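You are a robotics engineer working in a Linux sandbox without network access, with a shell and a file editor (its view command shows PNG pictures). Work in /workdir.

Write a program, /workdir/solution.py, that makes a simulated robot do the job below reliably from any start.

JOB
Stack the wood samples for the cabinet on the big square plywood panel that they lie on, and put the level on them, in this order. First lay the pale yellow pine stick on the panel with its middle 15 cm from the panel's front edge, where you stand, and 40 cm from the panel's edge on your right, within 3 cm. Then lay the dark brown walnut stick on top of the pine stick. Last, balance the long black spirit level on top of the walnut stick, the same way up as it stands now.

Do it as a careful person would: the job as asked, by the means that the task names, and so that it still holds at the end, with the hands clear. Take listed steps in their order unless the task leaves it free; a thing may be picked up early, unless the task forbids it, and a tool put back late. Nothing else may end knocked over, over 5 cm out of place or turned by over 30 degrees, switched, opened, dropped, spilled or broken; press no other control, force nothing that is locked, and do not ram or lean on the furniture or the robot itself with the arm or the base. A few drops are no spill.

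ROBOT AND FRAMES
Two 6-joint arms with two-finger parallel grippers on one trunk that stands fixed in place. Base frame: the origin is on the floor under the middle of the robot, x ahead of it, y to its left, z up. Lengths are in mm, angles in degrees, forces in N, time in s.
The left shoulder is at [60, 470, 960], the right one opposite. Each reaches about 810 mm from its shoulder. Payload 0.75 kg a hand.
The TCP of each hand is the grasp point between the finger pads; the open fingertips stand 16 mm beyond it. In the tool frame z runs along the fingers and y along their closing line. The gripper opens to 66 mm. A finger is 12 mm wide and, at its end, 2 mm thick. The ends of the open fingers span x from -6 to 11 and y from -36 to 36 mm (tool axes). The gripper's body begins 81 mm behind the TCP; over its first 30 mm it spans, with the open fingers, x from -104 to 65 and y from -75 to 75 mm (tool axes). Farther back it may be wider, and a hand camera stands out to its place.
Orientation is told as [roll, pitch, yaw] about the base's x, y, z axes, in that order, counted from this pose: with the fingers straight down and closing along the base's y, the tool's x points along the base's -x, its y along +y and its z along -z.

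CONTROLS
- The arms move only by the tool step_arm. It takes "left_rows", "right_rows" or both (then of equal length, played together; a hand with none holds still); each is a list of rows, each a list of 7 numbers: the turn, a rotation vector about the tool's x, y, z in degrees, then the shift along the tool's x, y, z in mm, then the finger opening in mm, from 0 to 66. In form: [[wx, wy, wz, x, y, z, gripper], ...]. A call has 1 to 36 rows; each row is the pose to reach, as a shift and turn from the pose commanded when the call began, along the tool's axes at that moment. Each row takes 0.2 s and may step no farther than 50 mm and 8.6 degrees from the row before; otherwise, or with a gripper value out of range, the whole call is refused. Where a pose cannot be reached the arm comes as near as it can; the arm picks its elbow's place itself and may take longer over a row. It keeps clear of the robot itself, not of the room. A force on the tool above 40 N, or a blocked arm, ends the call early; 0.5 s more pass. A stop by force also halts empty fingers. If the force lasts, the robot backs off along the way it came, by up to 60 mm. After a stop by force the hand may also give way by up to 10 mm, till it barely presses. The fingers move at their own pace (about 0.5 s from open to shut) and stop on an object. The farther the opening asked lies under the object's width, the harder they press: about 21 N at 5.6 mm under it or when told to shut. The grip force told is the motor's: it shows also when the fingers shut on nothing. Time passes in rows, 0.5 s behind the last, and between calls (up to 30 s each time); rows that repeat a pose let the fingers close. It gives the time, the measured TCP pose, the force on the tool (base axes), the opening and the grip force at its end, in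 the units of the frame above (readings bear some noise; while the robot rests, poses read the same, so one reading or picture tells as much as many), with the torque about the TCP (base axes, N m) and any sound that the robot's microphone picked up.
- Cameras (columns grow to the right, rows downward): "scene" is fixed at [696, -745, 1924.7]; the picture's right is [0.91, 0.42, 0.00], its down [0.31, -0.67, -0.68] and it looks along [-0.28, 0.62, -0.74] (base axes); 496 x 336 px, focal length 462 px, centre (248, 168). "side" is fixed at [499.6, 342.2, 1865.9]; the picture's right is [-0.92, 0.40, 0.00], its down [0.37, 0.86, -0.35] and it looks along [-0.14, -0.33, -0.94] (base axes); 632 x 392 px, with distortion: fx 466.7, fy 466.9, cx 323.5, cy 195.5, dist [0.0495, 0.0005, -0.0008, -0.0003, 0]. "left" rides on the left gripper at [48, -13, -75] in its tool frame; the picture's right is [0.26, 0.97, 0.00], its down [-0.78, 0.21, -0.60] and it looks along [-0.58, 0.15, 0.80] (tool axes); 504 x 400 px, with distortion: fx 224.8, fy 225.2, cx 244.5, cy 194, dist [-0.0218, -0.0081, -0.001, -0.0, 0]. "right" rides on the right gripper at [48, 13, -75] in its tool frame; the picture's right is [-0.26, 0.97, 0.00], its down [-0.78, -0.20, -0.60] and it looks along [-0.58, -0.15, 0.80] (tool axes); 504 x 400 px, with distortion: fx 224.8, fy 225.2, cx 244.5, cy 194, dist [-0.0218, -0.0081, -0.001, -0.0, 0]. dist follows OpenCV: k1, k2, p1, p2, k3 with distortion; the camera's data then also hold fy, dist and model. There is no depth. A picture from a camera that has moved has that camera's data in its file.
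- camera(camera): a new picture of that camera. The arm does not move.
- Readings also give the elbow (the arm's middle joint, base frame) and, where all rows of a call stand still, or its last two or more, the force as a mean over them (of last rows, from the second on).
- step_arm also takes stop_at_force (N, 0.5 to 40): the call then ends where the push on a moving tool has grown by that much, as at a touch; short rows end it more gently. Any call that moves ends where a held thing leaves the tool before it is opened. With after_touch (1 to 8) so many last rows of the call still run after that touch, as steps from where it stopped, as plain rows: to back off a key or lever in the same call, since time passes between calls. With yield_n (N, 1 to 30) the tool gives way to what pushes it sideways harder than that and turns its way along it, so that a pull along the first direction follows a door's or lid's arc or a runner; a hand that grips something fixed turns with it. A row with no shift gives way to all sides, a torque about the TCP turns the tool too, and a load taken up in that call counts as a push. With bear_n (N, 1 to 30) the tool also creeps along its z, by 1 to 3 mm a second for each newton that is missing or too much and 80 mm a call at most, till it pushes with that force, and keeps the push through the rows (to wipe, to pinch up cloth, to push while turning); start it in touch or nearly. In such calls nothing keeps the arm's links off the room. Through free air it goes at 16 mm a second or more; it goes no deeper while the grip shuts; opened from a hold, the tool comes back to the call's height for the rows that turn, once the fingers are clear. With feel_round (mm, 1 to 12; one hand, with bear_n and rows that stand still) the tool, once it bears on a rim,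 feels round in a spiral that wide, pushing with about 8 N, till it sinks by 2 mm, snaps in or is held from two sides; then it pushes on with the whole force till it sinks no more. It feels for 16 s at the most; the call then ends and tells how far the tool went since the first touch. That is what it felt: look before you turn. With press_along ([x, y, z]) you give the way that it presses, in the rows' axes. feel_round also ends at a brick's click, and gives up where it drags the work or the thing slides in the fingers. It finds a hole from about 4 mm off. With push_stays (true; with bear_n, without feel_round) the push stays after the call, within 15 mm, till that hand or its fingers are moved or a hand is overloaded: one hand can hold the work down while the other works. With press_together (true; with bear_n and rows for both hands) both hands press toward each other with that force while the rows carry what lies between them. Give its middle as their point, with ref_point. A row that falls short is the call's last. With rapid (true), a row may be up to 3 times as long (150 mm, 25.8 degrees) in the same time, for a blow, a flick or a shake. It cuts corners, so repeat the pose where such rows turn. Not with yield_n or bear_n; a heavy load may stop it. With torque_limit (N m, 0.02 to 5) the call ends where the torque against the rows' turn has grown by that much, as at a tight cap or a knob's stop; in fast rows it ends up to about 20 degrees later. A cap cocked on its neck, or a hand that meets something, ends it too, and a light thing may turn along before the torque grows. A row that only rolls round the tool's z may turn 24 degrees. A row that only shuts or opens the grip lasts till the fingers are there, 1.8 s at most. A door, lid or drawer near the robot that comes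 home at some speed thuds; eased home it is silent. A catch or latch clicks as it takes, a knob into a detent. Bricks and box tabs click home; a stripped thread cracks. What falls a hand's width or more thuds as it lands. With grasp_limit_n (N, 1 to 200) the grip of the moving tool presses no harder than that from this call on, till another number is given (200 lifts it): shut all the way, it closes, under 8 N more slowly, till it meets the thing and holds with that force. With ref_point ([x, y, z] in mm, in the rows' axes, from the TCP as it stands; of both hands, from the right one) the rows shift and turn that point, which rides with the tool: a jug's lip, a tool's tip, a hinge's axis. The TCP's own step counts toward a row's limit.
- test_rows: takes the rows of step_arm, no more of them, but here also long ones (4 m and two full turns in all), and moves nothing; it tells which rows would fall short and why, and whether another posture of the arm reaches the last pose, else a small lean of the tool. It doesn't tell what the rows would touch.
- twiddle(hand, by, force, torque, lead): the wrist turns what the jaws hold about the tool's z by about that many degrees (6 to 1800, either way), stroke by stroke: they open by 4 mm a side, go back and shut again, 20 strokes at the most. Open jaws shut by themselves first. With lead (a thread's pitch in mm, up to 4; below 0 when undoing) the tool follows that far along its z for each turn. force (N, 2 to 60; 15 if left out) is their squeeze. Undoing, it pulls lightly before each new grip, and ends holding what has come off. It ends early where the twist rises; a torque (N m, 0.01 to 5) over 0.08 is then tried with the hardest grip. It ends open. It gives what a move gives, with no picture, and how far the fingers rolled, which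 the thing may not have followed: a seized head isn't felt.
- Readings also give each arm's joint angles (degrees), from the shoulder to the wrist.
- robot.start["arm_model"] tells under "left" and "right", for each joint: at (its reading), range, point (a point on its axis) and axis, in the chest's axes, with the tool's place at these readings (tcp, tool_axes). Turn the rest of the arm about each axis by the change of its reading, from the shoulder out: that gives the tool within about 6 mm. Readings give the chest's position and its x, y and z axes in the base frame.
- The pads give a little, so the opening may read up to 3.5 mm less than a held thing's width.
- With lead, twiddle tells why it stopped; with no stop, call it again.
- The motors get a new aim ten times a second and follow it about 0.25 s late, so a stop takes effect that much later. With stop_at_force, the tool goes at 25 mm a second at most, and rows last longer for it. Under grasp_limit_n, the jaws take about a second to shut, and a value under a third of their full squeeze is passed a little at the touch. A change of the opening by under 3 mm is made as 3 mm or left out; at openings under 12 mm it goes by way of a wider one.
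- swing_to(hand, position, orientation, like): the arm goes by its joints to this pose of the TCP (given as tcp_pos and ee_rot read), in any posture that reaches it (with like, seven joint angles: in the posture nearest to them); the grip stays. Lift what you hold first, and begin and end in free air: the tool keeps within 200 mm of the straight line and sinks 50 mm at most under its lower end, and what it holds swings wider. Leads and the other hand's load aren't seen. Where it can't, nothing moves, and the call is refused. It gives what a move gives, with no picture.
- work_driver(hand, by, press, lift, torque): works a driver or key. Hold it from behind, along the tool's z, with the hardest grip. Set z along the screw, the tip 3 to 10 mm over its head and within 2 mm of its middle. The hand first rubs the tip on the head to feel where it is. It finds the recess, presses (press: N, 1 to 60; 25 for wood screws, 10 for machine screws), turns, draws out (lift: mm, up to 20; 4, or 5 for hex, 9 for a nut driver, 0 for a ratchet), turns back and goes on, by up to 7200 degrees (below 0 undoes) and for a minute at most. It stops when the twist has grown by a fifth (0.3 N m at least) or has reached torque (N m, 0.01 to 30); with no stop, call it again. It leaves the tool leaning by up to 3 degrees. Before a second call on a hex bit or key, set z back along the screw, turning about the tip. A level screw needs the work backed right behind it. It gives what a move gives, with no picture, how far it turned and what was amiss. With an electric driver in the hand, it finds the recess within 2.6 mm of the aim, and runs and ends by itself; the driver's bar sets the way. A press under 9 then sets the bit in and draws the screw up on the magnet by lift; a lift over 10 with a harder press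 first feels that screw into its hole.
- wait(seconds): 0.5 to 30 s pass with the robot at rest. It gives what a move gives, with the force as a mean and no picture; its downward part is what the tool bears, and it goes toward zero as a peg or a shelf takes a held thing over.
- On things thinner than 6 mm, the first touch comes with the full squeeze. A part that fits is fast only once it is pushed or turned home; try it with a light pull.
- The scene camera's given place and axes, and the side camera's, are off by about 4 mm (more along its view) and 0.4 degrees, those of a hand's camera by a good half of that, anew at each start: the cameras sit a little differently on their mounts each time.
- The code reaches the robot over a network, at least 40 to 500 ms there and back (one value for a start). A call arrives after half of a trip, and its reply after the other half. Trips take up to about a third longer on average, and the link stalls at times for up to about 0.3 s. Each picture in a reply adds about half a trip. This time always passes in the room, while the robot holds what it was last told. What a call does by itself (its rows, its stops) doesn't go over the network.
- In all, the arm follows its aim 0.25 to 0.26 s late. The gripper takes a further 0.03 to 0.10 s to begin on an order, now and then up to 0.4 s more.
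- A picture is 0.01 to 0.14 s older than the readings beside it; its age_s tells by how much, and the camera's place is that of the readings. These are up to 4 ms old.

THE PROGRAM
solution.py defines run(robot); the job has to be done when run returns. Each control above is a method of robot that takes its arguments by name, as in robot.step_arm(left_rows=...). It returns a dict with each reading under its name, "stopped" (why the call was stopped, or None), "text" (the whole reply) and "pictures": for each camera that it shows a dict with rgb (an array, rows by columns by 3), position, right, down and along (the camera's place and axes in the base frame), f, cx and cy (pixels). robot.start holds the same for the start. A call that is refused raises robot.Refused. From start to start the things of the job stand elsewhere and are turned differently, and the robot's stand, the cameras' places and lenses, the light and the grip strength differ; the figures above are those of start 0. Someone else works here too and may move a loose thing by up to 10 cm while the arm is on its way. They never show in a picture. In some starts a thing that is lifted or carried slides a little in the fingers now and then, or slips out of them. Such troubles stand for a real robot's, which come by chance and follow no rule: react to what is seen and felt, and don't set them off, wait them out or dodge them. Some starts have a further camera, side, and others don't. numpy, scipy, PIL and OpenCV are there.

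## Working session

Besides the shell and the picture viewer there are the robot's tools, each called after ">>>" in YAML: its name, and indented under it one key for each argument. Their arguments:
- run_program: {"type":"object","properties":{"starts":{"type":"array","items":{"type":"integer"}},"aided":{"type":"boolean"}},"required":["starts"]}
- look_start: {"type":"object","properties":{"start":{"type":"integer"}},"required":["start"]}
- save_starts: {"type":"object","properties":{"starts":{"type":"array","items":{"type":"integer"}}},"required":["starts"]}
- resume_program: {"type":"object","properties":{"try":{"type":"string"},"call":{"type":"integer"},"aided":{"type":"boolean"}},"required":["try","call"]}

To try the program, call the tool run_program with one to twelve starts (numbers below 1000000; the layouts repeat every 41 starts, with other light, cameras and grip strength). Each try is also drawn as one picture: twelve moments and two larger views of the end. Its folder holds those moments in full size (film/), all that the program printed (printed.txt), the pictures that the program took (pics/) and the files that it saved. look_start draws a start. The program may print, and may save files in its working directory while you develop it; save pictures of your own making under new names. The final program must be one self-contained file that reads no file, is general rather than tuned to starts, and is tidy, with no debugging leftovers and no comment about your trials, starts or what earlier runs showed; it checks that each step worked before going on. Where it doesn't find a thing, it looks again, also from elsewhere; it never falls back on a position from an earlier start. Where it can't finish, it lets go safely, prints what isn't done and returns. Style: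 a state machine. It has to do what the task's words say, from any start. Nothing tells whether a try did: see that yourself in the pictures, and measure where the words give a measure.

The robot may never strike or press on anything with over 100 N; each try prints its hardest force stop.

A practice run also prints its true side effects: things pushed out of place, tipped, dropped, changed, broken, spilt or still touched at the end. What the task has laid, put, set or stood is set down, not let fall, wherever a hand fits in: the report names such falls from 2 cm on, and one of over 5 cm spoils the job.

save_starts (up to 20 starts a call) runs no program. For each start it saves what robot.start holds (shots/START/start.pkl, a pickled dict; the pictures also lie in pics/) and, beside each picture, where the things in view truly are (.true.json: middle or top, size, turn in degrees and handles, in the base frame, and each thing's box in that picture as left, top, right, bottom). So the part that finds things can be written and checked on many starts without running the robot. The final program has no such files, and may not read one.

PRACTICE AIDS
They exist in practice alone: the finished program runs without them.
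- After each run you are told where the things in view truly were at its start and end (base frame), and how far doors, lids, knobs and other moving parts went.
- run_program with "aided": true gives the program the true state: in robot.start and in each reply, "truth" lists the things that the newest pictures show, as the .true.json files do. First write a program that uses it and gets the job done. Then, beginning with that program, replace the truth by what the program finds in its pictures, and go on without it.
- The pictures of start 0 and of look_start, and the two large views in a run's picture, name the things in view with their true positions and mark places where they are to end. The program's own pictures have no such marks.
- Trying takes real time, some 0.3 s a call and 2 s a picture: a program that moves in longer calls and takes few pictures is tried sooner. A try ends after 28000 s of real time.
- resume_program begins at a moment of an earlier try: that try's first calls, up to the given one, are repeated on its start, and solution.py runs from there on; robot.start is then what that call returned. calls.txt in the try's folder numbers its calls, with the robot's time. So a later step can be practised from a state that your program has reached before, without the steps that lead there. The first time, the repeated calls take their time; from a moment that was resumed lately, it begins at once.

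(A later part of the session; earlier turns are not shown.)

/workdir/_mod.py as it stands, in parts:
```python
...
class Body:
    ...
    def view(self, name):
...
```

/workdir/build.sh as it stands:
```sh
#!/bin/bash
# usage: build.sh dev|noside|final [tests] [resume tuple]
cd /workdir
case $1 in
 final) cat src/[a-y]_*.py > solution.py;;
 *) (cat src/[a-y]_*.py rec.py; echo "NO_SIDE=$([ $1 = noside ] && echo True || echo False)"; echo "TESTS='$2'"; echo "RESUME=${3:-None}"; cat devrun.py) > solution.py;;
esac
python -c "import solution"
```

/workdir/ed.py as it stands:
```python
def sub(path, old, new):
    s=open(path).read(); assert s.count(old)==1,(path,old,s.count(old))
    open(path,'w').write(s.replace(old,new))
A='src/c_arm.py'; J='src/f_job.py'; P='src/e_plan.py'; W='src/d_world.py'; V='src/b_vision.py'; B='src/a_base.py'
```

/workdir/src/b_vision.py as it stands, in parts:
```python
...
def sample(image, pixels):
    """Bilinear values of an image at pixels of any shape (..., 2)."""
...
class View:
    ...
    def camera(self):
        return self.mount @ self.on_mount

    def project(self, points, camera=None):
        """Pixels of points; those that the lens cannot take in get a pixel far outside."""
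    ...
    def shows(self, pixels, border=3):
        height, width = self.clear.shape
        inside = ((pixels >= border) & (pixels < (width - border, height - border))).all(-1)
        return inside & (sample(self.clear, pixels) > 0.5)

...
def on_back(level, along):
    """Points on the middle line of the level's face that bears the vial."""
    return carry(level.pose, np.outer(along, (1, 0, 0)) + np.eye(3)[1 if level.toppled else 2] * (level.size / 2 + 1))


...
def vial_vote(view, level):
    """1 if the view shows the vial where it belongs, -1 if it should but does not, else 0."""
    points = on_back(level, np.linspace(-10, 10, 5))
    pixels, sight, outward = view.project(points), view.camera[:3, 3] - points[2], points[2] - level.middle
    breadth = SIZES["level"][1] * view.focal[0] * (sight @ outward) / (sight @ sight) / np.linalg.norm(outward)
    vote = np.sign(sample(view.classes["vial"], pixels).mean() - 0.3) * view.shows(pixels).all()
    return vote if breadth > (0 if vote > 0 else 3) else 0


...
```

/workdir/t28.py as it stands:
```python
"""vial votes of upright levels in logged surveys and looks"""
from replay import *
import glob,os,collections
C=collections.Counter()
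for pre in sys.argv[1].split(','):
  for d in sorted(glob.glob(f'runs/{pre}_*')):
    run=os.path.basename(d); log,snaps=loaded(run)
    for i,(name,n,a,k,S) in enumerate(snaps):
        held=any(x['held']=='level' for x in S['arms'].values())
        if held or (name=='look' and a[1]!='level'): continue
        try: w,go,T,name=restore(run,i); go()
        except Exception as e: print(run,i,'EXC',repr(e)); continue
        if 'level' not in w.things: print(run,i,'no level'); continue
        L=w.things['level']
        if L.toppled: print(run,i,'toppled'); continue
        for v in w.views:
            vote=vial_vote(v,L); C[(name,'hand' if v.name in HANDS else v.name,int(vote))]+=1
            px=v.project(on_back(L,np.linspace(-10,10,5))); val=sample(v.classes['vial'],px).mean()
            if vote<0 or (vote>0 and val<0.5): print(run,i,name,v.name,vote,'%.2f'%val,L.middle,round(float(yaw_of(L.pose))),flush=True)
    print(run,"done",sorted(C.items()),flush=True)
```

```bash
cd /workdir; cut -c1-230 runs/019_start66/trace.txt | head -110; cat runs/019_start66/printed.txt; tail -3 v/t28a.txt
```

```text
cameras ['scene']
SURVEY 
 SURVEY[0] 3.3s corner True goal [404.3 -83.4] w(406,-79,993|31.3) p(406,-80,955|31.0)  TRUTH p(407,-78,955|31.0 t0.0) w(406,-77,993|31.0 t0.0) l(563,-207,944|76.0 t90.0)
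PLAN 
SEARCH 
   #2 t199 r n6 g54 [258.6, -448.2, 1217.2] [1.6, -12.7, 24.9] F [-7.1, -2.2, -11.8] w 54.0 0.0   
 SURVEY[1] 4.3s corner True goal [404.4 -83.3] w(406,-79,993|31.4) p(406,-80,955|30.8) l(564,-209,944|-103.6)  TRUTH p(407,-78,955|31.0 t0.0) w(406,-77,993|31.0 t0.0) l(563,-207,944|76.0 t90.0)
   #5 t206 r n6 g54 [229.8, -589.8, 1157.6] [1.8, -1.1, 1.8] F [0.6, 1.5, 7.1] w 54.0 0.2   
PLAN 
 PLAN 0.9s
    level R drag s-206 p0 r0 o66/66 (564,-208,76)->(430,-350,45) z0 c1.0
APPROACH 
   #6 t210 r n11 g66 [519.3, -407.3, 1070.0] [1.3, -1.3, 77.9] F [-23.4, -3.5, -12.1] w 65.9 0.1   
   #7 t211 r n3 g66 [525.3, -400.6, 1032.2] [0.9, -1.4, 78.4] F [12.1, 1.5, 7.0] w 65.9 0.0   
 LOOK[2] 0.3s [] err [ 1.5 -4.8 -6.4 -1.0  0.3 -0.7] sd [1.0 1.1 1.4 0.2 0.4 0.2] w(406,-79,993|31.2) p(407,-80,955|30.8) l(564,-208,944|76.4)  TRUTH p(407,-78,955|31.0 t0.0) w(406,-77,993|31.0 t0.0) l(563,-207,944|76.0 t90.0)
   #10 t213 r n4 g66 [517.6, -403.7, 976.6] [1.0, -0.6, 77.0] F [23.1, 3.1, 4.0] w 65.9 0.0   
   #11 t215 r n3 g66 [516.1, -403.9, 988.4] [-0.2, -1.0, 77.0] F [18.1, 2.5, 0.0] w 65.9 0.0   
 LOOK[3] 0.2s [] err [ 1.5 -4.1 -6.4 -1.0  0.5 -0.4] sd [1.5 1.4 0.9 0.2 0.4 0.3] w(407,-79,993|31.1) p(408,-80,955|30.8) l(563,-208,944|76.2)  TRUTH p(407,-78,955|31.0 t0.0) w(406,-77,993|31.0 t0.0) l(563,-207,944|76.0 t90.0)
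GRASP 
   #13 t216 r n3 g66 [511.1, -404.5, 976.9] [0.0, -1.0, 77.0] F [22.9, 3.1, 2.3] w 65.9 0.1   
   #14 t218 r n4 g66 [513.1, -404.6, 970.3] [-0.9, -1.2, 76.6] F [17.2, 1.6, 4.5] w 65.9 0.2   
   #15 t219 r n2 g66 [512.5, -404.3, 966.2] [-0.9, -1.3, 76.6] F [14.1, 2.0, 3.7] w 65.9 0.0   
   #16 t220 r n2 g66 [512.0, -403.8, 966.0] [-0.8, -1.4, 76.5] F [3.9, 1.0, 1.3] w 65.9 0.0   
   #17 t221 r n2 g66 [511.4, -403.9, 965.8] [-0.7, -1.3, 76.5] F [-1.4, 0.0, 2.3] w 65.9 0.0   
   #18 t223 r n4 g0 [511.3, -403.9, 965.8] [-0.6, -1.3, 76.6] F [-7.8, -0.1, 0.4] w 45.6 32.1   
DRAG [193.7   6.8   0.0  -0.3  -0.1  31.2]
   #19 t225 r n5 g0 [477.6, -415.1, 965.5] [-0.1, -1.3, 72.5] F [20.5, 3.7, 7.0] w 45.6 32.7   
   #20 t226 r n6 g0 [438.5, -431.0, 965.3] [0.3, -1.0, 66.9] F [18.8, 3.8, 4.5] w 45.6 32.1   
   #21 t228 r n5 g0 [400.4, -445.6, 966.1] [0.6, -0.7, 61.3] F [18.1, 2.3, -0.8] w 45.6 31.8   
   #22 t230 r n5 g0 [363.8, -460.9, 972.3] [-0.7, -1.5, 56.2] F [-1.0, 0.3, -0.1] w 0.0 24.7 stopped in row 5 (right hand): the held thing left the tool; the commanded pose is now the measured one  
UPSET the right arm stopped: stopped in row 5 (right hand): the held thing left the tool; the commanded pose is now the measured one
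RECOVER [75.2  2.6  7.2 -0.8 -0.3 10.8]
   #23 t232 r n4 g66 [363.5, -460.9, 972.3] [-0.6, -1.5, 56.2] F [-1.9, 0.5, -0.5] w 65.9 0.1   
INSPECT 
   #24 t235 r n9 g66 [364.6, -461.2, 1070.5] [0.6, -0.6, 56.2] F [1.9, -1.7, -9.1] w 65.9 0.0   
   #25 t236 r n2 g66 [362.3, -460.5, 1077.8] [-0.6, -1.4, 56.3] F [2.6, -1.3, -6.4] w 65.9 0.1   
   #26 t237 r n2 g66 [363.2, -460.3, 1113.9] [-1.4, -2.3, 56.3] F [-11.7, 0.7, -10.6] w 65.9 0.0   
 SURVEY[4] 7.6s corner True goal [405.0 -84.0] w(406,-79,993|31.3) p(406,-80,955|31.2)  TRUTH p(407,-78,955|31.0 t0.0) w(406,-77,993|31.0 t0.0) l(482,-285,944|58.0 t90.0)
SURVEY 
   #29 t248 r n9 g66 [222.5, -593.1, 1148.8] [2.3, 0.0, 1.2] F [3.2, -1.4, -6.7] w 65.9 0.0   
 SURVEY[5] 3.0s corner True goal [404.8 -83.8] w(406,-79,993|31.3) p(406,-80,955|31.1)  TRUTH p(407,-78,955|31.0 t0.0) w(406,-77,993|31.0 t0.0) l(482,-285,944|58.0 t90.0)
PLAN 
SEARCH 
   #31 t253 r n6 g66 [257.0, -436.9, 1225.3] [-0.6, -13.6, 26.0] F [-7.4, -1.9, -13.3] w 65.9 0.1   
 SURVEY[6] 4.2s corner True goal [404.7 -83.9] w(406,-78,993|31.4) p(407,-80,955|31.0) l(484,-286,944|-122.2)  TRUTH p(407,-78,955|31.0 t0.0) w(406,-77,993|31.0 t0.0) l(482,-285,944|58.0 t90.0)
   #34 t259 r n6 g66 [226.7, -588.0, 1152.3] [1.4, -0.7, 1.7] F [-0.2, 1.3, 7.5] w 65.9 0.0   
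PLAN 
 PLAN 0.0s
    level R RIGHT-1 s0 p12 r18 o66/66 (484,-286,57)->(461,-271,57) z0 c1.0
APPROACH 
   #35 t262 r n12 g66 [515.2, -298.3, 1073.0] [19.7, -11.5, 55.1] F [-28.1, -6.1, -12.8] w 65.9 0.0   
   #36 t264 r n3 g66 [517.4, -290.5, 1015.2] [20.6, -11.2, 55.4] F [29.2, 5.7, 6.4] w 65.9 0.0   
 LOOK[7] 0.3s [] err [-4.7 -5.0  2.6 -3.2 -0.1 -0.7] sd [1.6 1.6 1.1 0.4 0.3 0.4] w(406,-79,993|31.3) p(406,-81,955|31.0) l(484,-286,944|57.6)  TRUTH p(407,-78,955|31.0 t0.0) w(406,-77,993|31.0 t0.0) l(482,-285,944|58.0 t90.0)
   #39 t266 r n4 g66 [499.5, -288.8, 979.6] [20.1, -13.8, 54.6] F [23.9, 5.1, 2.7] w 65.9 0.1   
 LOOK[8] 0.2s [] err [-4.8 -5.6  2.7 -3.2 -0.0 -0.4] sd [1.6 1.9 0.8 0.3 0.3 0.4] w(406,-79,993|31.3) p(406,-80,955|30.9) l(484,-285,944|57.3)  TRUTH p(407,-78,955|31.0 t0.0) w(406,-77,993|31.0 t0.0) l(482,-285,944|58.0 t90.0)
GRASP 
   #41 t268 r n3 g66 [497.6, -286.3, 966.2] [20.3, -14.0, 53.5] F [22.9, 3.9, 2.6] w 65.9 0.1   
   #42 t269 r n4 g66 [495.5, -283.7, 963.2] [19.6, -14.7, 53.3] F [20.7, 1.7, 6.9] w 65.9 0.1   
   #43 t270 r n2 g66 [494.8, -283.8, 962.7] [19.1, -15.2, 53.8] F [19.3, 1.3, 11.5] w 65.9 0.1   
   #44 t272 r n2 g66 [493.7, -282.9, 963.1] [19.5, -15.1, 53.7] F [-8.1, -6.7, 7.1] w 65.9 0.0   
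   #45 t273 r n2 g66 [493.6, -282.7, 963.0] [19.6, -15.1, 53.7] F [-5.8, -7.3, 15.8] w 65.9 0.0   
   #46 t274 r n4 g0 [492.7, -280.7, 961.6] [19.9, -14.9, 53.8] F [-6.9, -5.3, 14.0] w 49.8 31.7   
STAND_UP 
   #47 t276 r n5 g0 [489.3, -278.8, 964.4] [21.4, -13.3, 53.7] F [-17.0, -6.0, -1.3] w 49.0 29.5   
   #48 t278 r n5 g0 [490.6, -278.9, 967.8] [21.2, -13.2, 54.0] F [-5.5, -0.9, -4.8] w 47.5 31.7   
   #49 t280 r n4 g0 [492.9, -280.2, 969.0] [20.7, -13.7, 53.6] F [24.3, 6.8, -2.9] w 47.3 31.0   
   #50 t281 r n4 g0 [492.7, -280.5, 978.2] [20.1, -14.6, 53.8] F [15.1, 3.9, -7.6] w 47.3 31.1   
   #51 t284 r n10 g0 [482.7, -276.1, 983.1] [-4.7, -14.9, 58.6] F [21.6, 8.5, -1.6] w 47.0 30.4   
   #52 t286 r n9 g0 [468.0, -267.5, 984.6] [-29.4, -13.3, 63.2] F [17.0, 12.0, -3.3] w 47.0 30.1   
   #53 t289 r n10 g0 [457.2, -258.4, 994.4] [-54.2, -11.8, 67.3] F [4.9, 2.7, 1.1] w 47.0 30.8   
   #54 t290 r n4 g0 [455.8, -259.1, 983.3] [-54.1, -10.7, 67.2] F [1.8, 0.5, 2.2] w 47.0 30.2   
SET_DOWN [  0.5 -18.4   7.1  -0.6   0.4  -1.0]
   #55 t292 r n3 g0 [455.8, -259.3, 980.6] [-54.2, -10.3, 67.5] F [-1.1, 0.2, 2.5] w 47.0 30.4   
   #56 t293 r n3 g0 [456.3, -260.3, 977.2] [-54.1, -10.1, 67.8] F [-0.2, 2.2, 4.0] w 47.0 30.2   
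   #57 t294 r n3 g0 [457.4, -261.0, 973.2] [-54.2, -9.9, 67.9] F [0.2, 3.0, 4.0] w 46.9 30.2   
   #58 t296 r n3 g0 [457.7, -261.1, 970.4] [-54.2, -9.9, 67.7] F [2.9, 1.7, 2.7] w 46.9 29.3   
   #59 t297 r n3 g0 [457.2, -261.6, 965.5] [-54.2, -9.9, 67.7] F [1.5, 1.4, 3.5] w 46.8 29.9   
   #60 t298 r n3 g0 [457.9, -261.1, 963.3] [-54.4, -9.9, 67.7] F [-0.6, 0.2, 5.7] w 46.8 30.5   
   #61 t300 r n3 g0 [459.4, -260.3, 963.0] [-55.0, -10.2, 68.1] F [-2.2, -1.1, 8.7] w 46.8 29.9   
RELEASE [ 1.5 -0.4 -2.7 -1.6 -0.2 -0.4]
   #62 t302 r n4 g66 [460.5, -260.9, 965.8] [-55.5, -9.9, 68.3] F [-1.0, -3.7, 1.4] w 64.8 0.0   
   #63 t304 r n9 g66 [424.3, -248.2, 972.4] [-54.0, -9.1, 68.0] F [11.6, 11.2, -4.9] w 65.8 0.0   
   #64 t306 r n5 g66 [419.8, -251.4, 996.8] [-53.8, -8.2, 67.9] F [1.4, -0.2, -9.5] w 65.8 0.1   
INSPECT 
   #65 t308 r n6 g66 [420.7, -250.9, 1068.8] [-53.8, -8.2, 68.2] F [1.0, 0.7, -9.8] w 65.8 0.1   
   #66 t310 r n9 g66 [465.0, -268.5, 1109.0] [1.5, -16.6, 57.7] F [-18.1, -5.7, -11.5] w 65.8 0.1   
 SURVEY[9] 7.4s corner True goal [404.5 -83.8] w(405,-79,993|31.3) p(406,-80,955|30.8) l(462,-262,955|54.1)  TRUTH p(407,-78,955|31.0 t0.0) w(406,-77,993|31.0 t0.0) l(460,-260,955|54.0 t0.0)
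SURVEY 
   #69 t322 r n12 g66 [229.4, -596.8, 1142.2] [3.7, 0.2, 1.2] F [0.2, 2.0, -7.9] w 65.8 0.1   
 SURVEY[10] 0.3s corner True goal [404.5 -83.8] w(406,-79,993|31.3) p(406,-80,955|30.9) l(462,-262,955|54.0)  TRUTH p(407,-78,955|31.0 t0.0) w(406,-77,993|31.0 t0.0) l(460,-260,955|54.0 t0.0)
PLAN 
 PLAN 0.9s
    level R lift s0 p24 r0 o54/54 (461,-261,54)->(405,-78,31) z118 c1.3
APPROACH 
   #71 t326 r n12 g54 [459.2, -260.0, 1076.0] [1.4, -24.7, 53.9] F [-14.8, -7.1, -7.0] w 53.8 0.0   
   #72 t328 r n3 g54 [468.4, -256.2, 1040.0] [1.5, -27.0, 54.5] F [1.8, 2.3, 7.4] w 53.8 0.0   
 LOOK[11] 0.3s [] err [-5.6 -3.6  2.3 -2.8 -0.3 -0.3] sd [1.2 1.3 1.8 0.6 0.3 0.2] w(406,-79,993|31.3) p(406,-80,955|30.8) l(462,-261,955|53.9)  TRUTH p(407,-78,955|31.0 t0.0) w(406,-77,993|31.0 t0.0) l(460,-260,955|54.0 t0.0)
   #75 t330 r n4 g54 [468.7, -258.0, 1003.9] [1.7, -26.1, 53.6] F [1.9, -0.7, 6.7] w 53.8 0.0   
 LOOK[12] 0.2s [] err [-5.7 -4.0  1.9 -2.7 -0.2 -0.2] sd [1.7 1.7 1.7 0.5 0.3 0.3] w(406,-79,993|31.3) p(406,-81,955|30.6) l(462,-261,955|53.9)  TRUTH p(407,-78,955|31.0 t0.0) w(406,-77,993|31.0 t0.0) l(460,-260,955|54.0 t0.0)
GRASP 
   #77 t332 r n5 g54 [468.1, -256.7, 967.4] [1.8, -26.2, 53.5] F [2.8, 0.5, 6.4] w 53.8 0.0   
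   #78 t334 r n4 g54 [467.8, -256.6, 955.7] [1.9, -25.8, 53.3] F [2.6, 0.1, 6.7] w 53.8 0.1   
   #79 t335 r n4 g0 [468.0, -256.3, 954.7] [2.1, -26.0, 53.1] F [3.0, -0.3, 9.8] w 23.7 32.3   
LIFT [ -46.6 -184.7  -76.4    0.1    0.0   22.4]
   #80 t338 r n10 g0 [470.5, -254.9, 1047.0] [4.2, -22.7, 52.4] F [2.2, 0.8, -13.1] w 23.7 31.8   
   #81 t339 r n3 g0 [468.3, -256.1, 1076.3] [2.1, -26.0, 53.0] F [1.2, 1.2, -12.9] w 23.7 32.0   
 LOOK[13] 0.3s [] err [-4.5 -5.7  3.7 -2.5 -0.4 -0.3] sd [1.4 1.1 1.8 0.4 0.3 0.3] w(406,-79,993|31.1) p(406,-80,955|31.1) l(466,-262,1080|53.2)  TRUTH p(407,-78,955|31.0 t0.0) w(406,-77,993|31.0 t0.0) l(463,-262,1076|53.0 t1.0)
      off [ -43.5 -188.1   48.2   -0.2   -0.6   22.1] in hand [-0.6  2.1 -1.1  0.5  0.3  0.4]
CARRY [ -43.5 -188.1   48.2   -0.2   -0.6   22.1]
   #84 t342 r n6 g0 [432.2, -168.0, 1087.7] [1.3, -27.3, 42.2] F [-14.3, -11.9, -11.2] w 23.7 32.0   
014_start57 36 look left -1.0 0.00 [ 558.1  121.4 1037.6] -29
014_start57 38 look left -1.0 0.00 [ 560.5  125.8 1037.6] -29
014_start57 39 look left -1.0 0.00 [ 558.1  121.5 1037.6] -29
```

View /workdir/runs/019_start66/film.png

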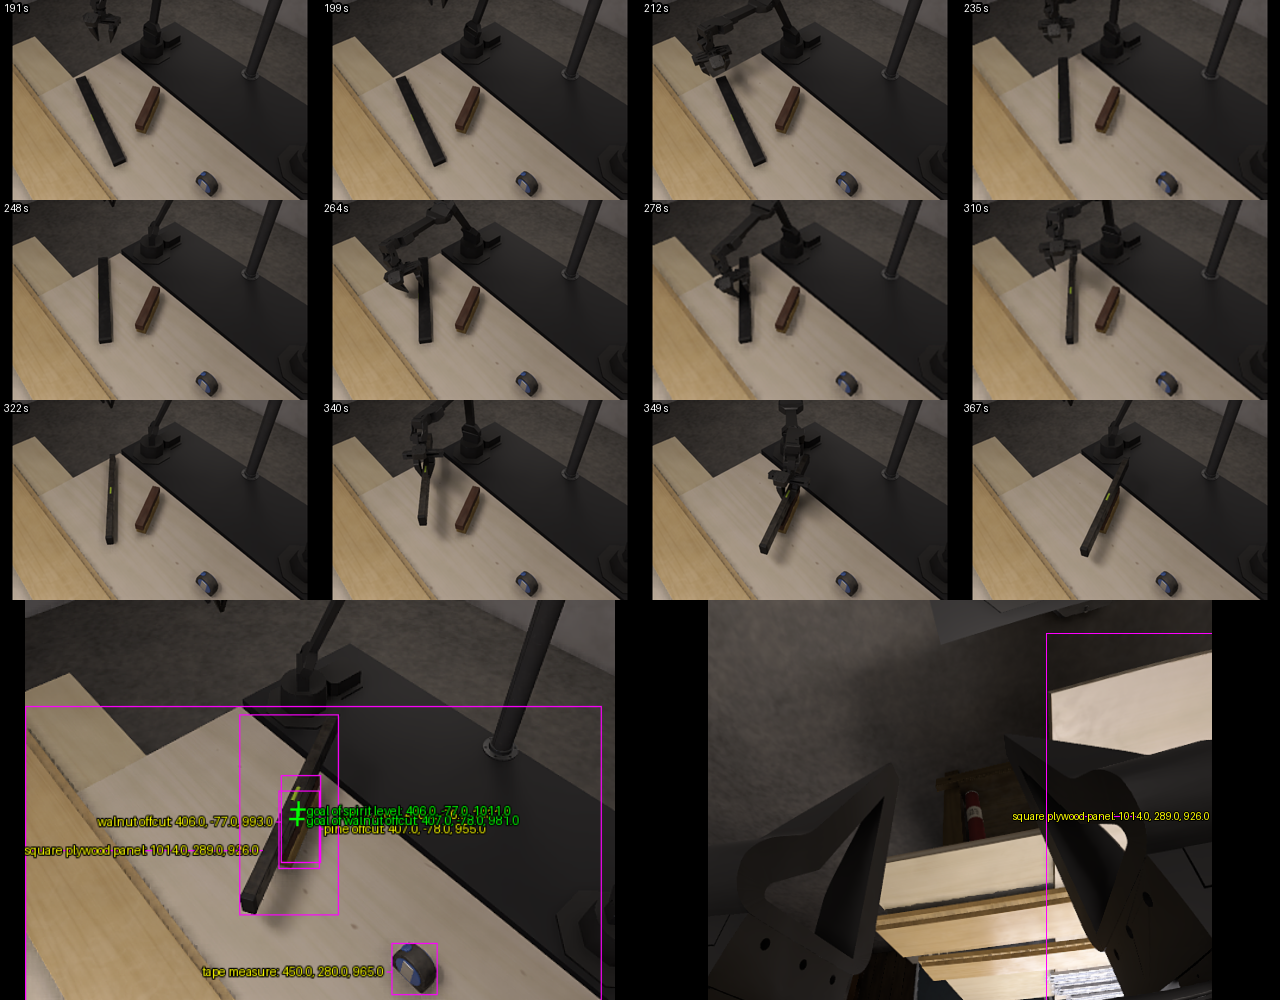

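```bash
cd /workdir; grep -v "^017_start6[69]" v/t28a.txt | grep -v done | cut -c1-100 | head -60; tail -1 v/t28a.txt; ./build.sh noside topple; cat summ.py
```

```text
013_start47 2 look right -1.0 0.22 [560.   34.7 955. ] 12
014_start57 26 look left -1.0 0.00 [ 559.1  126.4 1037.6] -29
014_start57 27 look left -1.0 0.00 [ 557.1  122.7 1037.6] -29
014_start57 29 look left -1.0 0.00 [ 560.3  125.6 1037.6] -29
014_start57 30 look left -1.0 0.00 [ 558.2  121.7 1037.6] -29
014_start57 32 look left -1.0 0.00 [ 560.4  125.7 1037.6] -29
014_start57 33 look left -1.0 0.00 [ 558.1  121.6 1037.6] -29
014_start57 35 look left -1.0 0.00 [ 560.5  125.7 1037.6] -29
014_start57 36 look left -1.0 0.00 [ 558.1  121.4 1037.6] -29
014_start57 38 look left -1.0 0.00 [ 560.5  125.8 1037.6] -29
014_start57 39 look left -1.0 0.00 [ 558.1  121.5 1037.6] -29
014_start57 41 look left -1.0 0.00 [ 560.5  125.8 1037.6] -29
014_start57 42 look left -1.0 0.00 [ 558.1  121.5 1037.6] -29
014_start57 44 look left -1.0 0.00 [ 560.5  125.8 1037.6] -29
014_start57 45 look left -1.0 0.00 [ 558.4  122.  1037.6] -29
014_start57 47 look left -1.0 0.00 [ 560.5  125.9 1037.6] -29
014_start57 48 look left -1.0 0.00 [ 558.2  121.6 1037.6] -29
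014_start57 48 look left -1.0 0.00 [ 558.2  121.6 1037.6] -29
import sys,glob,re
for d in sorted(glob.glob(f'runs/{sys.argv[1]}*')):
    L=open(d+'/trace.txt').read().split('\n'); print('==',d,L[0])
    for i,l in enumerate(L):
        if l.startswith(' PLAN'): print(l,L[i+1])
        elif l.startswith(('UPSET','END','CRASH','SEARCH','GIVE')): print(f'{i}:',l)
        elif l.startswith('RELEASE') and 'r' in sys.argv: print('      ',l)
```

```bash
cd /workdir; cat > e2.py <<'EOF'
from ed import *
sub(V,'''    vote = np.sign(sample(view.classes["vial"], pixels).mean() - 0.3) * view.shows(pixels).all()
    return vote if breadth > (0 if vote > 0 else 3) else 0
''','''    green = sample(view.classes["vial"], pixels).mean()
    return view.shows(pixels).all() * (int(green > 0.3 and breadth > 0) - int(green < 0.1 and breadth > 3))
''')
EOF
python e2.py; ./build.sh noside topple; python replay.py 013_start47 2
```

```text
2 look [] {'level': (array([560. ,  34.7, 955. ]), 11.7), 'walnut': (array([ 493.6, -243.7,  947.3]), 164.6), 'pine': (array([532.5, 208.9, 955. ]), 0.1)}
    level [('right', [118.0, 103.0], np.float64(0.0)), ('scene', [74.0, 74.0], np.float64(0.0))]
    walnut [('right', [29.0, 28.0], np.float64(0.0)), ('scene', [38.0, 38.0], np.float64(0.0))]
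    pine [('right', [11.0, 0.0], np.float64(0.0)), ('scene', [28.0, 27.0], np.float64(0.0))]
```

View /workdir/v/a.png

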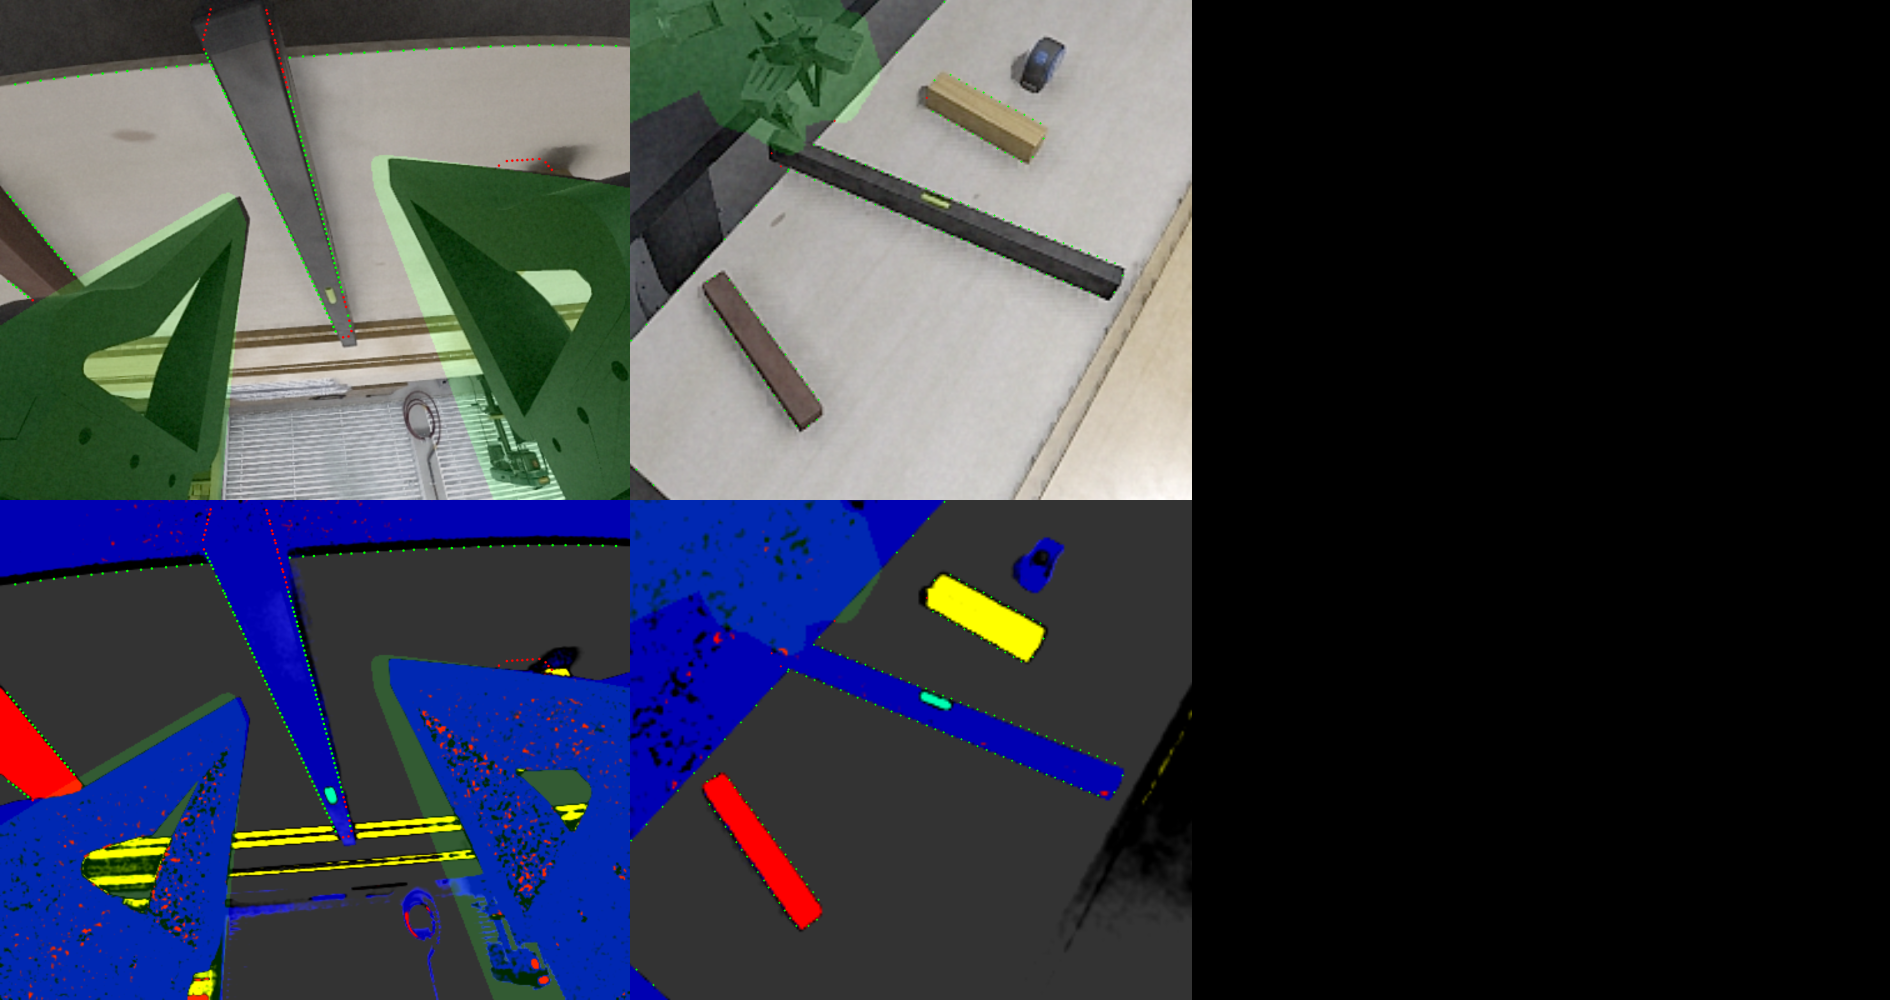

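```bash
cd /workdir; cat > e3.py <<'EOF'
from ed import *
sub(V,'''    points = on_back(level, np.linspace(-10, 10, 5))
    pixels, sight, outward = view.project(points), view.camera[:3, 3] - points[2], points[2] - level.middle
''','''    points = on_back(level, np.linspace(-30, 30, 13))
    pixels, sight, outward = view.project(points), view.camera[:3, 3] - points[6], points[6] - level.middle
''')
sub(V,'''    green = sample(view.classes["vial"], pixels).mean()
    return view.shows(pixels).all() * (int(green > 0.3 and breadth > 0) - int(green < 0.1 and breadth > 3))
''','''    green = sample(view.classes["vial"], pixels)
    there, missing = green[4:9].mean() > 0.3 and breadth > 0, green.max() < 0.2 and breadth > 3
    return int(there) - int(missing) if view.shows(pixels[4:9]).all() else 0
''')
EOF
python e3.py; ./build.sh noside topple; pkill -f t28.py
```

```text
(no output)
```

>>> run_program:
  starts: [82,83,84,85,86,87]
  aided: true

```text
start 82: the program ran to its end; ended at 1988 s after 1032 calls; force stops 0; side effects: level tipped; picture: runs/020_start82/film.png
truly, at the start (base frame, mm): pine offcut middle [397.0, 200.0, 955.0], turned -90.0 degrees; square plywood panel middle [1014.0, 439.0, 926.0], turned -89.0 degrees; walnut offcut middle [367.0, -26.0, 947.0], turned -175.0 degrees; spirit level middle [594.0, 38.0, 955.0], turned -82.0 degrees; tape measure middle [450.0, 430.0, 965.0], turned -90.0 degrees
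truly, at the end (base frame, mm): pine offcut middle [404.0, 65.0, 955.0], turned -109.0 degrees; square plywood panel middle [1014.0, 439.0, 926.0], turned -89.0 degrees; walnut offcut middle [403.0, 66.0, 993.0], turned 160.0 degrees; spirit level middle [572.0, 440.0, 944.0], turned -75.0 degrees; tape measure middle [450.0, 430.0, 965.0], turned -90.0 degrees
Not done: the level does not rest on the walnut stick. The last trouble was that not all of the things and the panel's corner could be found.

start 83: the program ran to its end; ended at 361 s after 190 calls; force stops 0; side effects: level tipped; picture: runs/020_start83/film.png
truly, at the start (base frame, mm): pine offcut middle [356.0, 210.0, 955.0], turned -90.0 degrees; square plywood panel middle [1014.0, 339.0, 926.0], turned -89.0 degrees; walnut offcut middle [380.0, -168.0, 947.0], turned -124.0 degrees; spirit level middle [521.0, -123.0, 955.0], turned 98.0 degrees; tape measure middle [450.0, 330.0, 965.0], turned -90.0 degrees
truly, at the end (base frame, mm): pine offcut middle [407.0, -30.0, 955.0], turned 178.0 degrees; square plywood panel middle [1014.0, 339.0, 926.0], turned -89.0 degrees; walnut offcut middle [404.0, -27.0, 993.0], turned -93.0 degrees; spirit level middle [500.0, -116.0, 944.0], turned 99.0 degrees; tape measure middle [450.0, 330.0, 965.0], turned -90.0 degrees
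Not done: the pine stick does not lie at its place on the panel; the walnut stick does not lie on the pine stick; the level does not rest on the walnut stick. The last trouble was that not all of the things and the panel's corner could be found.

start 84: the program ran to its end; ended at 570 s after 398 calls; force stops 0; side effects: none; picture: runs/020_start84/film.png
truly, at the start (base frame, mm): pine offcut middle [551.0, 207.0, 955.0], turned -90.0 degrees; square plywood panel middle [1064.0, 289.0, 926.0], turned -89.0 degrees; walnut offcut middle [468.0, -207.0, 947.0], turned 158.0 degrees; spirit level middle [626.0, -91.0, 955.0], turned 82.0 degrees
truly, at the end (base frame, mm): pine offcut middle [455.0, -76.0, 955.0], turned 129.0 degrees; square plywood panel middle [1064.0, 289.0, 926.0], turned -89.0 degrees; walnut offcut middle [455.0, -74.0, 993.0], turned -140.0 degrees; spirit level middle [456.0, -73.0, 1031.0], turned 40.0 degrees

start 85: the program ran to its end; ended at 276 s after 191 calls; force stops 0; side effects: level tipped; picture: runs/020_start85/film.png
truly, at the start (base frame, mm): pine offcut middle [413.0, 81.0, 955.0], turned -90.0 degrees; square plywood panel middle [1014.0, 339.0, 926.0], turned -89.0 degrees; walnut offcut middle [390.0, -252.0, 947.0], turned -60.0 degrees; spirit level middle [550.0, 67.0, 955.0], turned -97.0 degrees; tape measure middle [450.0, 330.0, 965.0], turned -90.0 degrees
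truly, at the end (base frame, mm): pine offcut middle [400.0, 17.0, 955.0], turned 175.0 degrees; square plywood panel middle [1014.0, 339.0, 926.0], turned -89.0 degrees; walnut offcut middle [423.0, -83.0, 966.0], turned -170.0 degrees; spirit level middle [478.0, -94.0, 944.0], turned -102.0 degrees; tape measure middle [450.0, 330.0, 965.0], turned -90.0 degrees
Not done: the pine stick does not lie at its place on the panel; the walnut stick does not lie on the pine stick; the level does not rest on the walnut stick. The last trouble was that no way was found to bring the things to the stack.

start 86: the program ran to its end; ended at 460 s after 263 calls; force stops 0; side effects: level tipped; picture: runs/020_start86/film.png
truly, at the start (base frame, mm): pine offcut middle [366.0, 268.0, 955.0], turned -90.0 degrees; square plywood panel middle [1014.0, 389.0, 926.0], turned -89.0 degrees; walnut offcut middle [366.0, -68.0, 947.0], turned 55.0 degrees; spirit level middle [561.0, -84.0, 955.0], turned 95.0 degrees; tape measure middle [450.0, 380.0, 965.0], turned -90.0 degrees
truly, at the end (base frame, mm): pine offcut middle [401.0, 20.0, 955.0], turned -140.0 degrees; square plywood panel middle [1014.0, 389.0, 926.0], turned -89.0 degrees; walnut offcut middle [400.0, 22.0, 993.0], turned 130.0 degrees; spirit level middle [399.0, 203.0, 944.0], turned 120.0 degrees; tape measure middle [450.0, 380.0, 965.0], turned -90.0 degrees
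Not done: the pine stick does not lie at its place on the panel; the walnut stick does not lie on the pine stick; the level does not rest on the walnut stick. The last trouble was that not all of the things and the panel's corner could be found.

start 87: the program ran to its end; ended at 283 s after 197 calls; force stops 0; side effects: none; picture: runs/020_start87/film.png
truly, at the start (base frame, mm): pine offcut middle [424.0, 113.0, 955.0], turned -90.0 degrees; square plywood panel middle [1014.0, 339.0, 926.0], turned -89.0 degrees; walnut offcut middle [324.0, -111.0, 947.0], turned 134.0 degrees; spirit level middle [550.0, -20.0, 955.0], turned -90.0 degrees; tape measure middle [450.0, 330.0, 965.0], turned -90.0 degrees
truly, at the end (base frame, mm): pine offcut middle [408.0, -33.0, 955.0], turned -180.0 degrees; square plywood panel middle [1014.0, 339.0, 926.0], turned -89.0 degrees; walnut offcut middle [408.0, -32.0, 993.0], turned 90.0 degrees; spirit level middle [406.0, -33.0, 1031.0], turned -90.0 degrees; tape measure middle [450.0, 330.0, 965.0], turned -90.0 degrees
```

```bash
cd /workdir; python summ.py 020 | cut -c1-200
```

```text
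== runs/020_start82 cameras ['scene']
7: SEARCH 
 PLAN 0.9s     pine L lift s0 p12 r0 o66/66 (395,208,0)->(401,74,-20) z42 c1.1
 PLAN 0.7s     walnut L lift s0 p24 r0 o62/62 (364,-19,5)->(401,72,-19) z87 c1.5
 PLAN 0.6s     level L drag s-206 p18 r0 o54/54 (592,44,-82)->(570,300,-75) z0 c1.2
 PLAN 0.6s     level L lift s0 p24 r0 o54/54 (562,303,-76)->(400,72,-19) z118 c1.4
182: UPSET test: toppled
194: SEARCH 
199: SEARCH 
 PLAN 1.0s     level L drag s-36 p12 r0 o66/66 (538,288,-78)->(570,300,-75) z0 c1.0
 PLAN 0.8s     level L drag s-206 p0 r0 o66/66 (568,296,-75)->(570,350,-75) z0 c1.3
272: SEARCH 
277: SEARCH 
 PLAN 0.8s     level L drag s-206 p0 r0 o66/66 (568,349,-75)->(570,300,-75) z0 c1.3
314: SEARCH 
319: SEARCH 
 PLAN 0.8s     level L drag s-206 p0 r0 o66/66 (571,299,-74)->(570,350,-75) z0 c1.3
357: SEARCH 
362: SEARCH 
 PLAN 0.8s     level L drag s-206 p0 r0 o66/66 (569,350,-75)->(570,400,-75) z0 c0.9
 PLAN 0.9s     level L drag s-206 p0 r0 o66/66 (569,397,-75)->(570,350,-75) z0 c0.9
433: SEARCH 
438: SEARCH 
 PLAN 0.9s     level L drag s-206 p0 r0 o66/66 (570,347,-74)->(570,300,-75) z0 c1.3
475: SEARCH 
480: SEARCH 
 PLAN 1.0s     level L drag s-206 p0 r0 o66/66 (570,303,-74)->(570,350,-75) z0 c0.9
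518: SEARCH 
523: SEARCH 
 PLAN 1.0s     level L drag s-206 p0 r0 o66/66 (569,349,-75)->(570,300,-75) z0 c1.3
559: SEARCH 
564: SEARCH 
 PLAN 0.9s     level L drag s-206 p0 r0 o66/66 (568,299,-75)->(570,350,-75) z0 c1.3
601: SEARCH 
606: SEARCH 
 PLAN 0.9s     level L drag s-206 p0 r0 o66/66 (569,349,-75)->(570,400,-75) z0 c0.9
643: SEARCH 
648: SEARCH 
 PLAN 0.9s     level L drag s-206 p0 r0 o66/66 (568,400,-75)->(570,350,-75) z0 c0.9
685: SEARCH 
690: SEARCH 
 PLAN 1.0s     level L drag s-206 p0 r0 o66/66 (572,347,-74)->(570,300,-75) z0 c1.3
727: SEARCH 
732: SEARCH 
 PLAN 1.0s     level L drag s-206 p0 r0 o66/66 (574,301,-73)->(570,350,-75) z0 c1.3
771: SEARCH 
776: SEARCH 
 PLAN 0.9s     level L drag s-206 p0 r0 o66/66 (569,350,-75)->(570,400,-75) z0 c0.9
814: SEARCH 
819: SEARCH 
 PLAN 1.1s     level L drag s-118 p0 r0 o66/66 (569,401,-74)->(570,450,-75) z0 c0.9
859: SEARCH 
864: SEARCH 
869: SEARCH 
874: SEARCH 
879: SEARCH 
 PLAN 0.9s     level L drag s-118 p0 r0 o66/66 (570,450,-75)->(535,450,-75) z0 c0.9
915: SEARCH 
920: SEARCH 
 PLAN 0.9s     level L drag s-118 p0 r0 o66/66 (534,449,-75)->(570,450,-75) z0 c0.9
957: SEARCH 
962: SEARCH 
967: SEARCH 
972: SEARCH 
977: SEARCH 
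 PLAN 0.9s     level L drag s-118 p0 r0 o66/66 (570,449,-75)->(535,450,-75) z0 c0.9
1015: SEARCH 
1020: SEARCH 
 PLAN 0.9s     level L drag s-118 p0 r0 o66/66 (534,448,-75)->(570,450,-75) z0 c0.9
1057: SEARCH 
1062: SEARCH 
1067: SEARCH 
1072: SEARCH 
1077: SEARCH 
 PLAN 1.5s     level L drag s-118 p0 r0 o66/66 (570,449,-75)->(535,450,-75) z0 c0.9
1114: SEARCH 
1119: SEARCH 
 PLAN 1.4s     level L drag s-118 p0 r0 o66/66 (536,448,-75)->(570,450,-75) z0 c0.9
1156: SEARCH 
1161: SEARCH 
 PLAN 1.4s     level L drag s-118 p0 r0 o66/66 (570,449,-75)->(535,450,-75) z0 c0.9
1199: SEARCH 
1204: SEARCH 
 PLAN 1.2s     level L drag s-118 p0 r0 o66/66 (534,449,-75)->(570,450,-75) z0 c0.9
1240: SEARCH 
1245: SEARCH 
 PLAN 1.3s     level L drag s-118 p0 r0 o66/66 (567,448,-75)->(535,450,-75) z0 c0.9
1282: SEARCH 
1287: SEARCH 
 PLAN 1.4s     level L drag s-118 p0 r0 o66/66 (533,448,-75)->(570,450,-75) z0 c0.9
1324: SEARCH 
1329: SEARCH 
1334: SEARCH 
1339: SEARCH 
1344: SEARCH 
1349: GIVE_UP 
1350: END moves 30 upsets 1
== runs/020_start83 cameras ['scene']
8: SEARCH 
 PLAN 1.0s     walnut R drag s0 p0 r0 o62/62 (380,-165,55)->(325,-250,59) z0 c0.9
 PLAN 0.6s     pine L lift s0 p34 r0 o66/66 (354,208,0)->(404,-26,-90) z42 c1.7
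 PLAN 0.6s     walnut R lift s0 p24 r0 o62/62 (322,-254,60)->(406,-29,88) z88 c1.4
 PLAN 0.6s     level R lift s0 p34 r0 o54/54 (518,-120,98)->(406,-29,89) z118 c1.6
185: UPSET test: toppled
197: SEARCH 
202: SEARCH 
207: SEARCH 
212: SEARCH 
217: SEARCH 
222: SEARCH 
227: SEARCH 
232: SEARCH 
237: SEARCH 
242: SEARCH 
247: SEARCH 
248: GIVE_UP 
249: END moves 4 upsets 1
== runs/020_start84 cameras ['scene']
6: SEARCH 
 PLAN 1.6s     level R drag s-206 p18 r-14 o66/54 (622,-93,82)->(605,-300,75) z0 c1.3
 PLAN 1.1s     pine L drag s18 p24 r0 o66/66 (547,205,0)->(360,0,-75) z0 c1.3
 PLAN 0.6s     pine R lift s0 p24 r0 o66/66 (362,0,105)->(453,-82,40) z42 c1.4
 PLAN 0.7s     walnut R lift s0 p24 r0 o62/62 (465,-209,-21)->(453,-78,39) z88 c1.3
 PLAN 0.6s     level R lift s0 p34 r0 o54/54 (604,-299,75)->(453,-76,40) z118 c1.6
232: UPSET test: toppled
244: SEARCH 
 PLAN 0.9s     level R drag s-206 p0 r0 o66/66 (593,-296,76)->(465,-350,29) z0 c1.0
272: UPSET the right arm stopped: stopped in row 4 (right hand): the held thing left the tool; the commanded pose is now the measured one
 PLAN 0.0s     level R RIGHT+1 s-36 p12 r-18 o66/66 (499,-332,40)->(516,-353,40) z0 c1.3
329: SEARCH 
 PLAN 0.0s     level R RIGHT+1 s-36 p12 r-18 o66/66 (494,-332,44)->(513,-352,44) z0 c1.4
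378: SEARCH 
 PLAN 0.0s     level R RIGHT+1 s-36 p12 r-18 o66/66 (488,-333,47)->(508,-351,47) z0 c1.5
 PLAN 0.7s     level R lift s0 p24 r0 o54/54 (509,-354,50)->(453,-76,40) z118 c1.4
444: UPSET the level slid down to the fingertips
 PLAN 0.8s     level R lift s-18 p24 r0 o54/54 (510,-353,50)->(453,-76,40) z118 c1.4
513: END moves 11 upsets 3
== runs/020_start85 cameras ['scene']
7: SEARCH 
 PLAN 1.0s     pine L lift s0 p34 r0 o66/66 (411,81,0)->(403,-33,-90) z42 c1.6
 PLAN 0.7s     walnut R lift s0 p24 r0 o62/62 (389,-254,120)->(400,-35,90) z88 c1.4
 PLAN 0.8s     level R drag s-206 p34 r0 o54/54 (549,66,83)->(500,-100,75) z0 c1.2
 PLAN 0.6s     level R lift s-36 p24 r0 o54/54 (498,-103,75)->(401,-35,90) z118 c1.5
186: UPSET test: toppled
 PLAN 1.0s     
200: SEARCH 
 PLAN 1.0s     
207: SEARCH 
 PLAN 1.0s     
214: SEARCH 
 PLAN 1.1s     
221: SEARCH 
 PLAN 1.0s     
228: SEARCH 
 PLAN 0.9s     
235: SEARCH 
 PLAN 0.9s     
242: SEARCH 
 PLAN 1.0s     
249: SEARCH 
 PLAN 1.1s     
256: SEARCH 
 PLAN 1.0s     
263: SEARCH 
 PLAN 1.2s     
270: SEARCH 
271: GIVE_UP 
272: END moves 4 upsets 1
== runs/020_start86 cameras ['scene']
7: SEARCH 
 PLAN 1.1s     walnut R drag s-36 p0 r0 o62/62 (363,-68,54)->(325,-50,119) z0 c1.0
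 PLAN 0.7s     pine L lift s0 p24 r0 o66/66 (362,269,0)->(401,17,-50) z42 c1.4
 PLAN 0.7s     walnut L lift s0 p24 r0 o62/62 (319,-48,-60)->(398,20,-49) z87 c1.2
 PLAN 0.6s     level L drag s-206 p18 r14 o66/54 (559,-84,-84)->(430,150,-30) z0 c1.4
 PLAN 0.6s     level L lift s-18 p24 r0 o54/54 (430,150,-29)->(398,21,-49) z118 c1.4
222: UPSET test: toppled
233: SEARCH 
238: SEARCH 
243: SEARCH 
248: SEARCH 
253: SEARCH 
 PLAN 1.0s     level L drag s-18 p0 r0 o66/66 (435,153,-30)->(395,200,-59) z0 c1.0
295: SEARCH 
300: SEARCH 
305: SEARCH 
310: SEARCH 
315: SEARCH 
320: SEARCH 
325: SEARCH 
330: SEARCH 
335: SEARCH 
340: SEARCH 
345: SEARCH 
346: GIVE_UP 
347: END moves 6 upsets 1
== runs/020_start87 cameras ['scene']
7: SEARCH 
 PLAN 1.0s     pine L lift s0 p34 r0 o66/66 (421,107,0)->(402,-37,-90) z42 c1.7
 PLAN 0.7s     walnut R lift s0 p24 r0 o62/62 (322,-117,135)->(405,-39,90) z87 c1.3
 PLAN 0.6s     level R drag s-206 p0 r-14 o66/54 (547,-25,90)->(500,-150,90) z0 c1.2
 PLAN 0.6s     level R lift s0 p34 r0 o54/54 (503,-152,88)->(406,-38,90) z118 c1.4
177: UPSET test: toppled
 PLAN 0.6s     level R lift s-18 p24 r0 o54/54 (457,-164,87)->(406,-38,90) z118 c1.4
205: UPSET the right arm stopped: stopped in row 8 (right hand): the held thing left the tool; the commanded pose is now the measured one
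 PLAN 0.7s     level R lift s0 p24 r0 o54/54 (454,-166,87)->(406,-38,90) z118 c1.5
262: END moves 6 upsets 2
```

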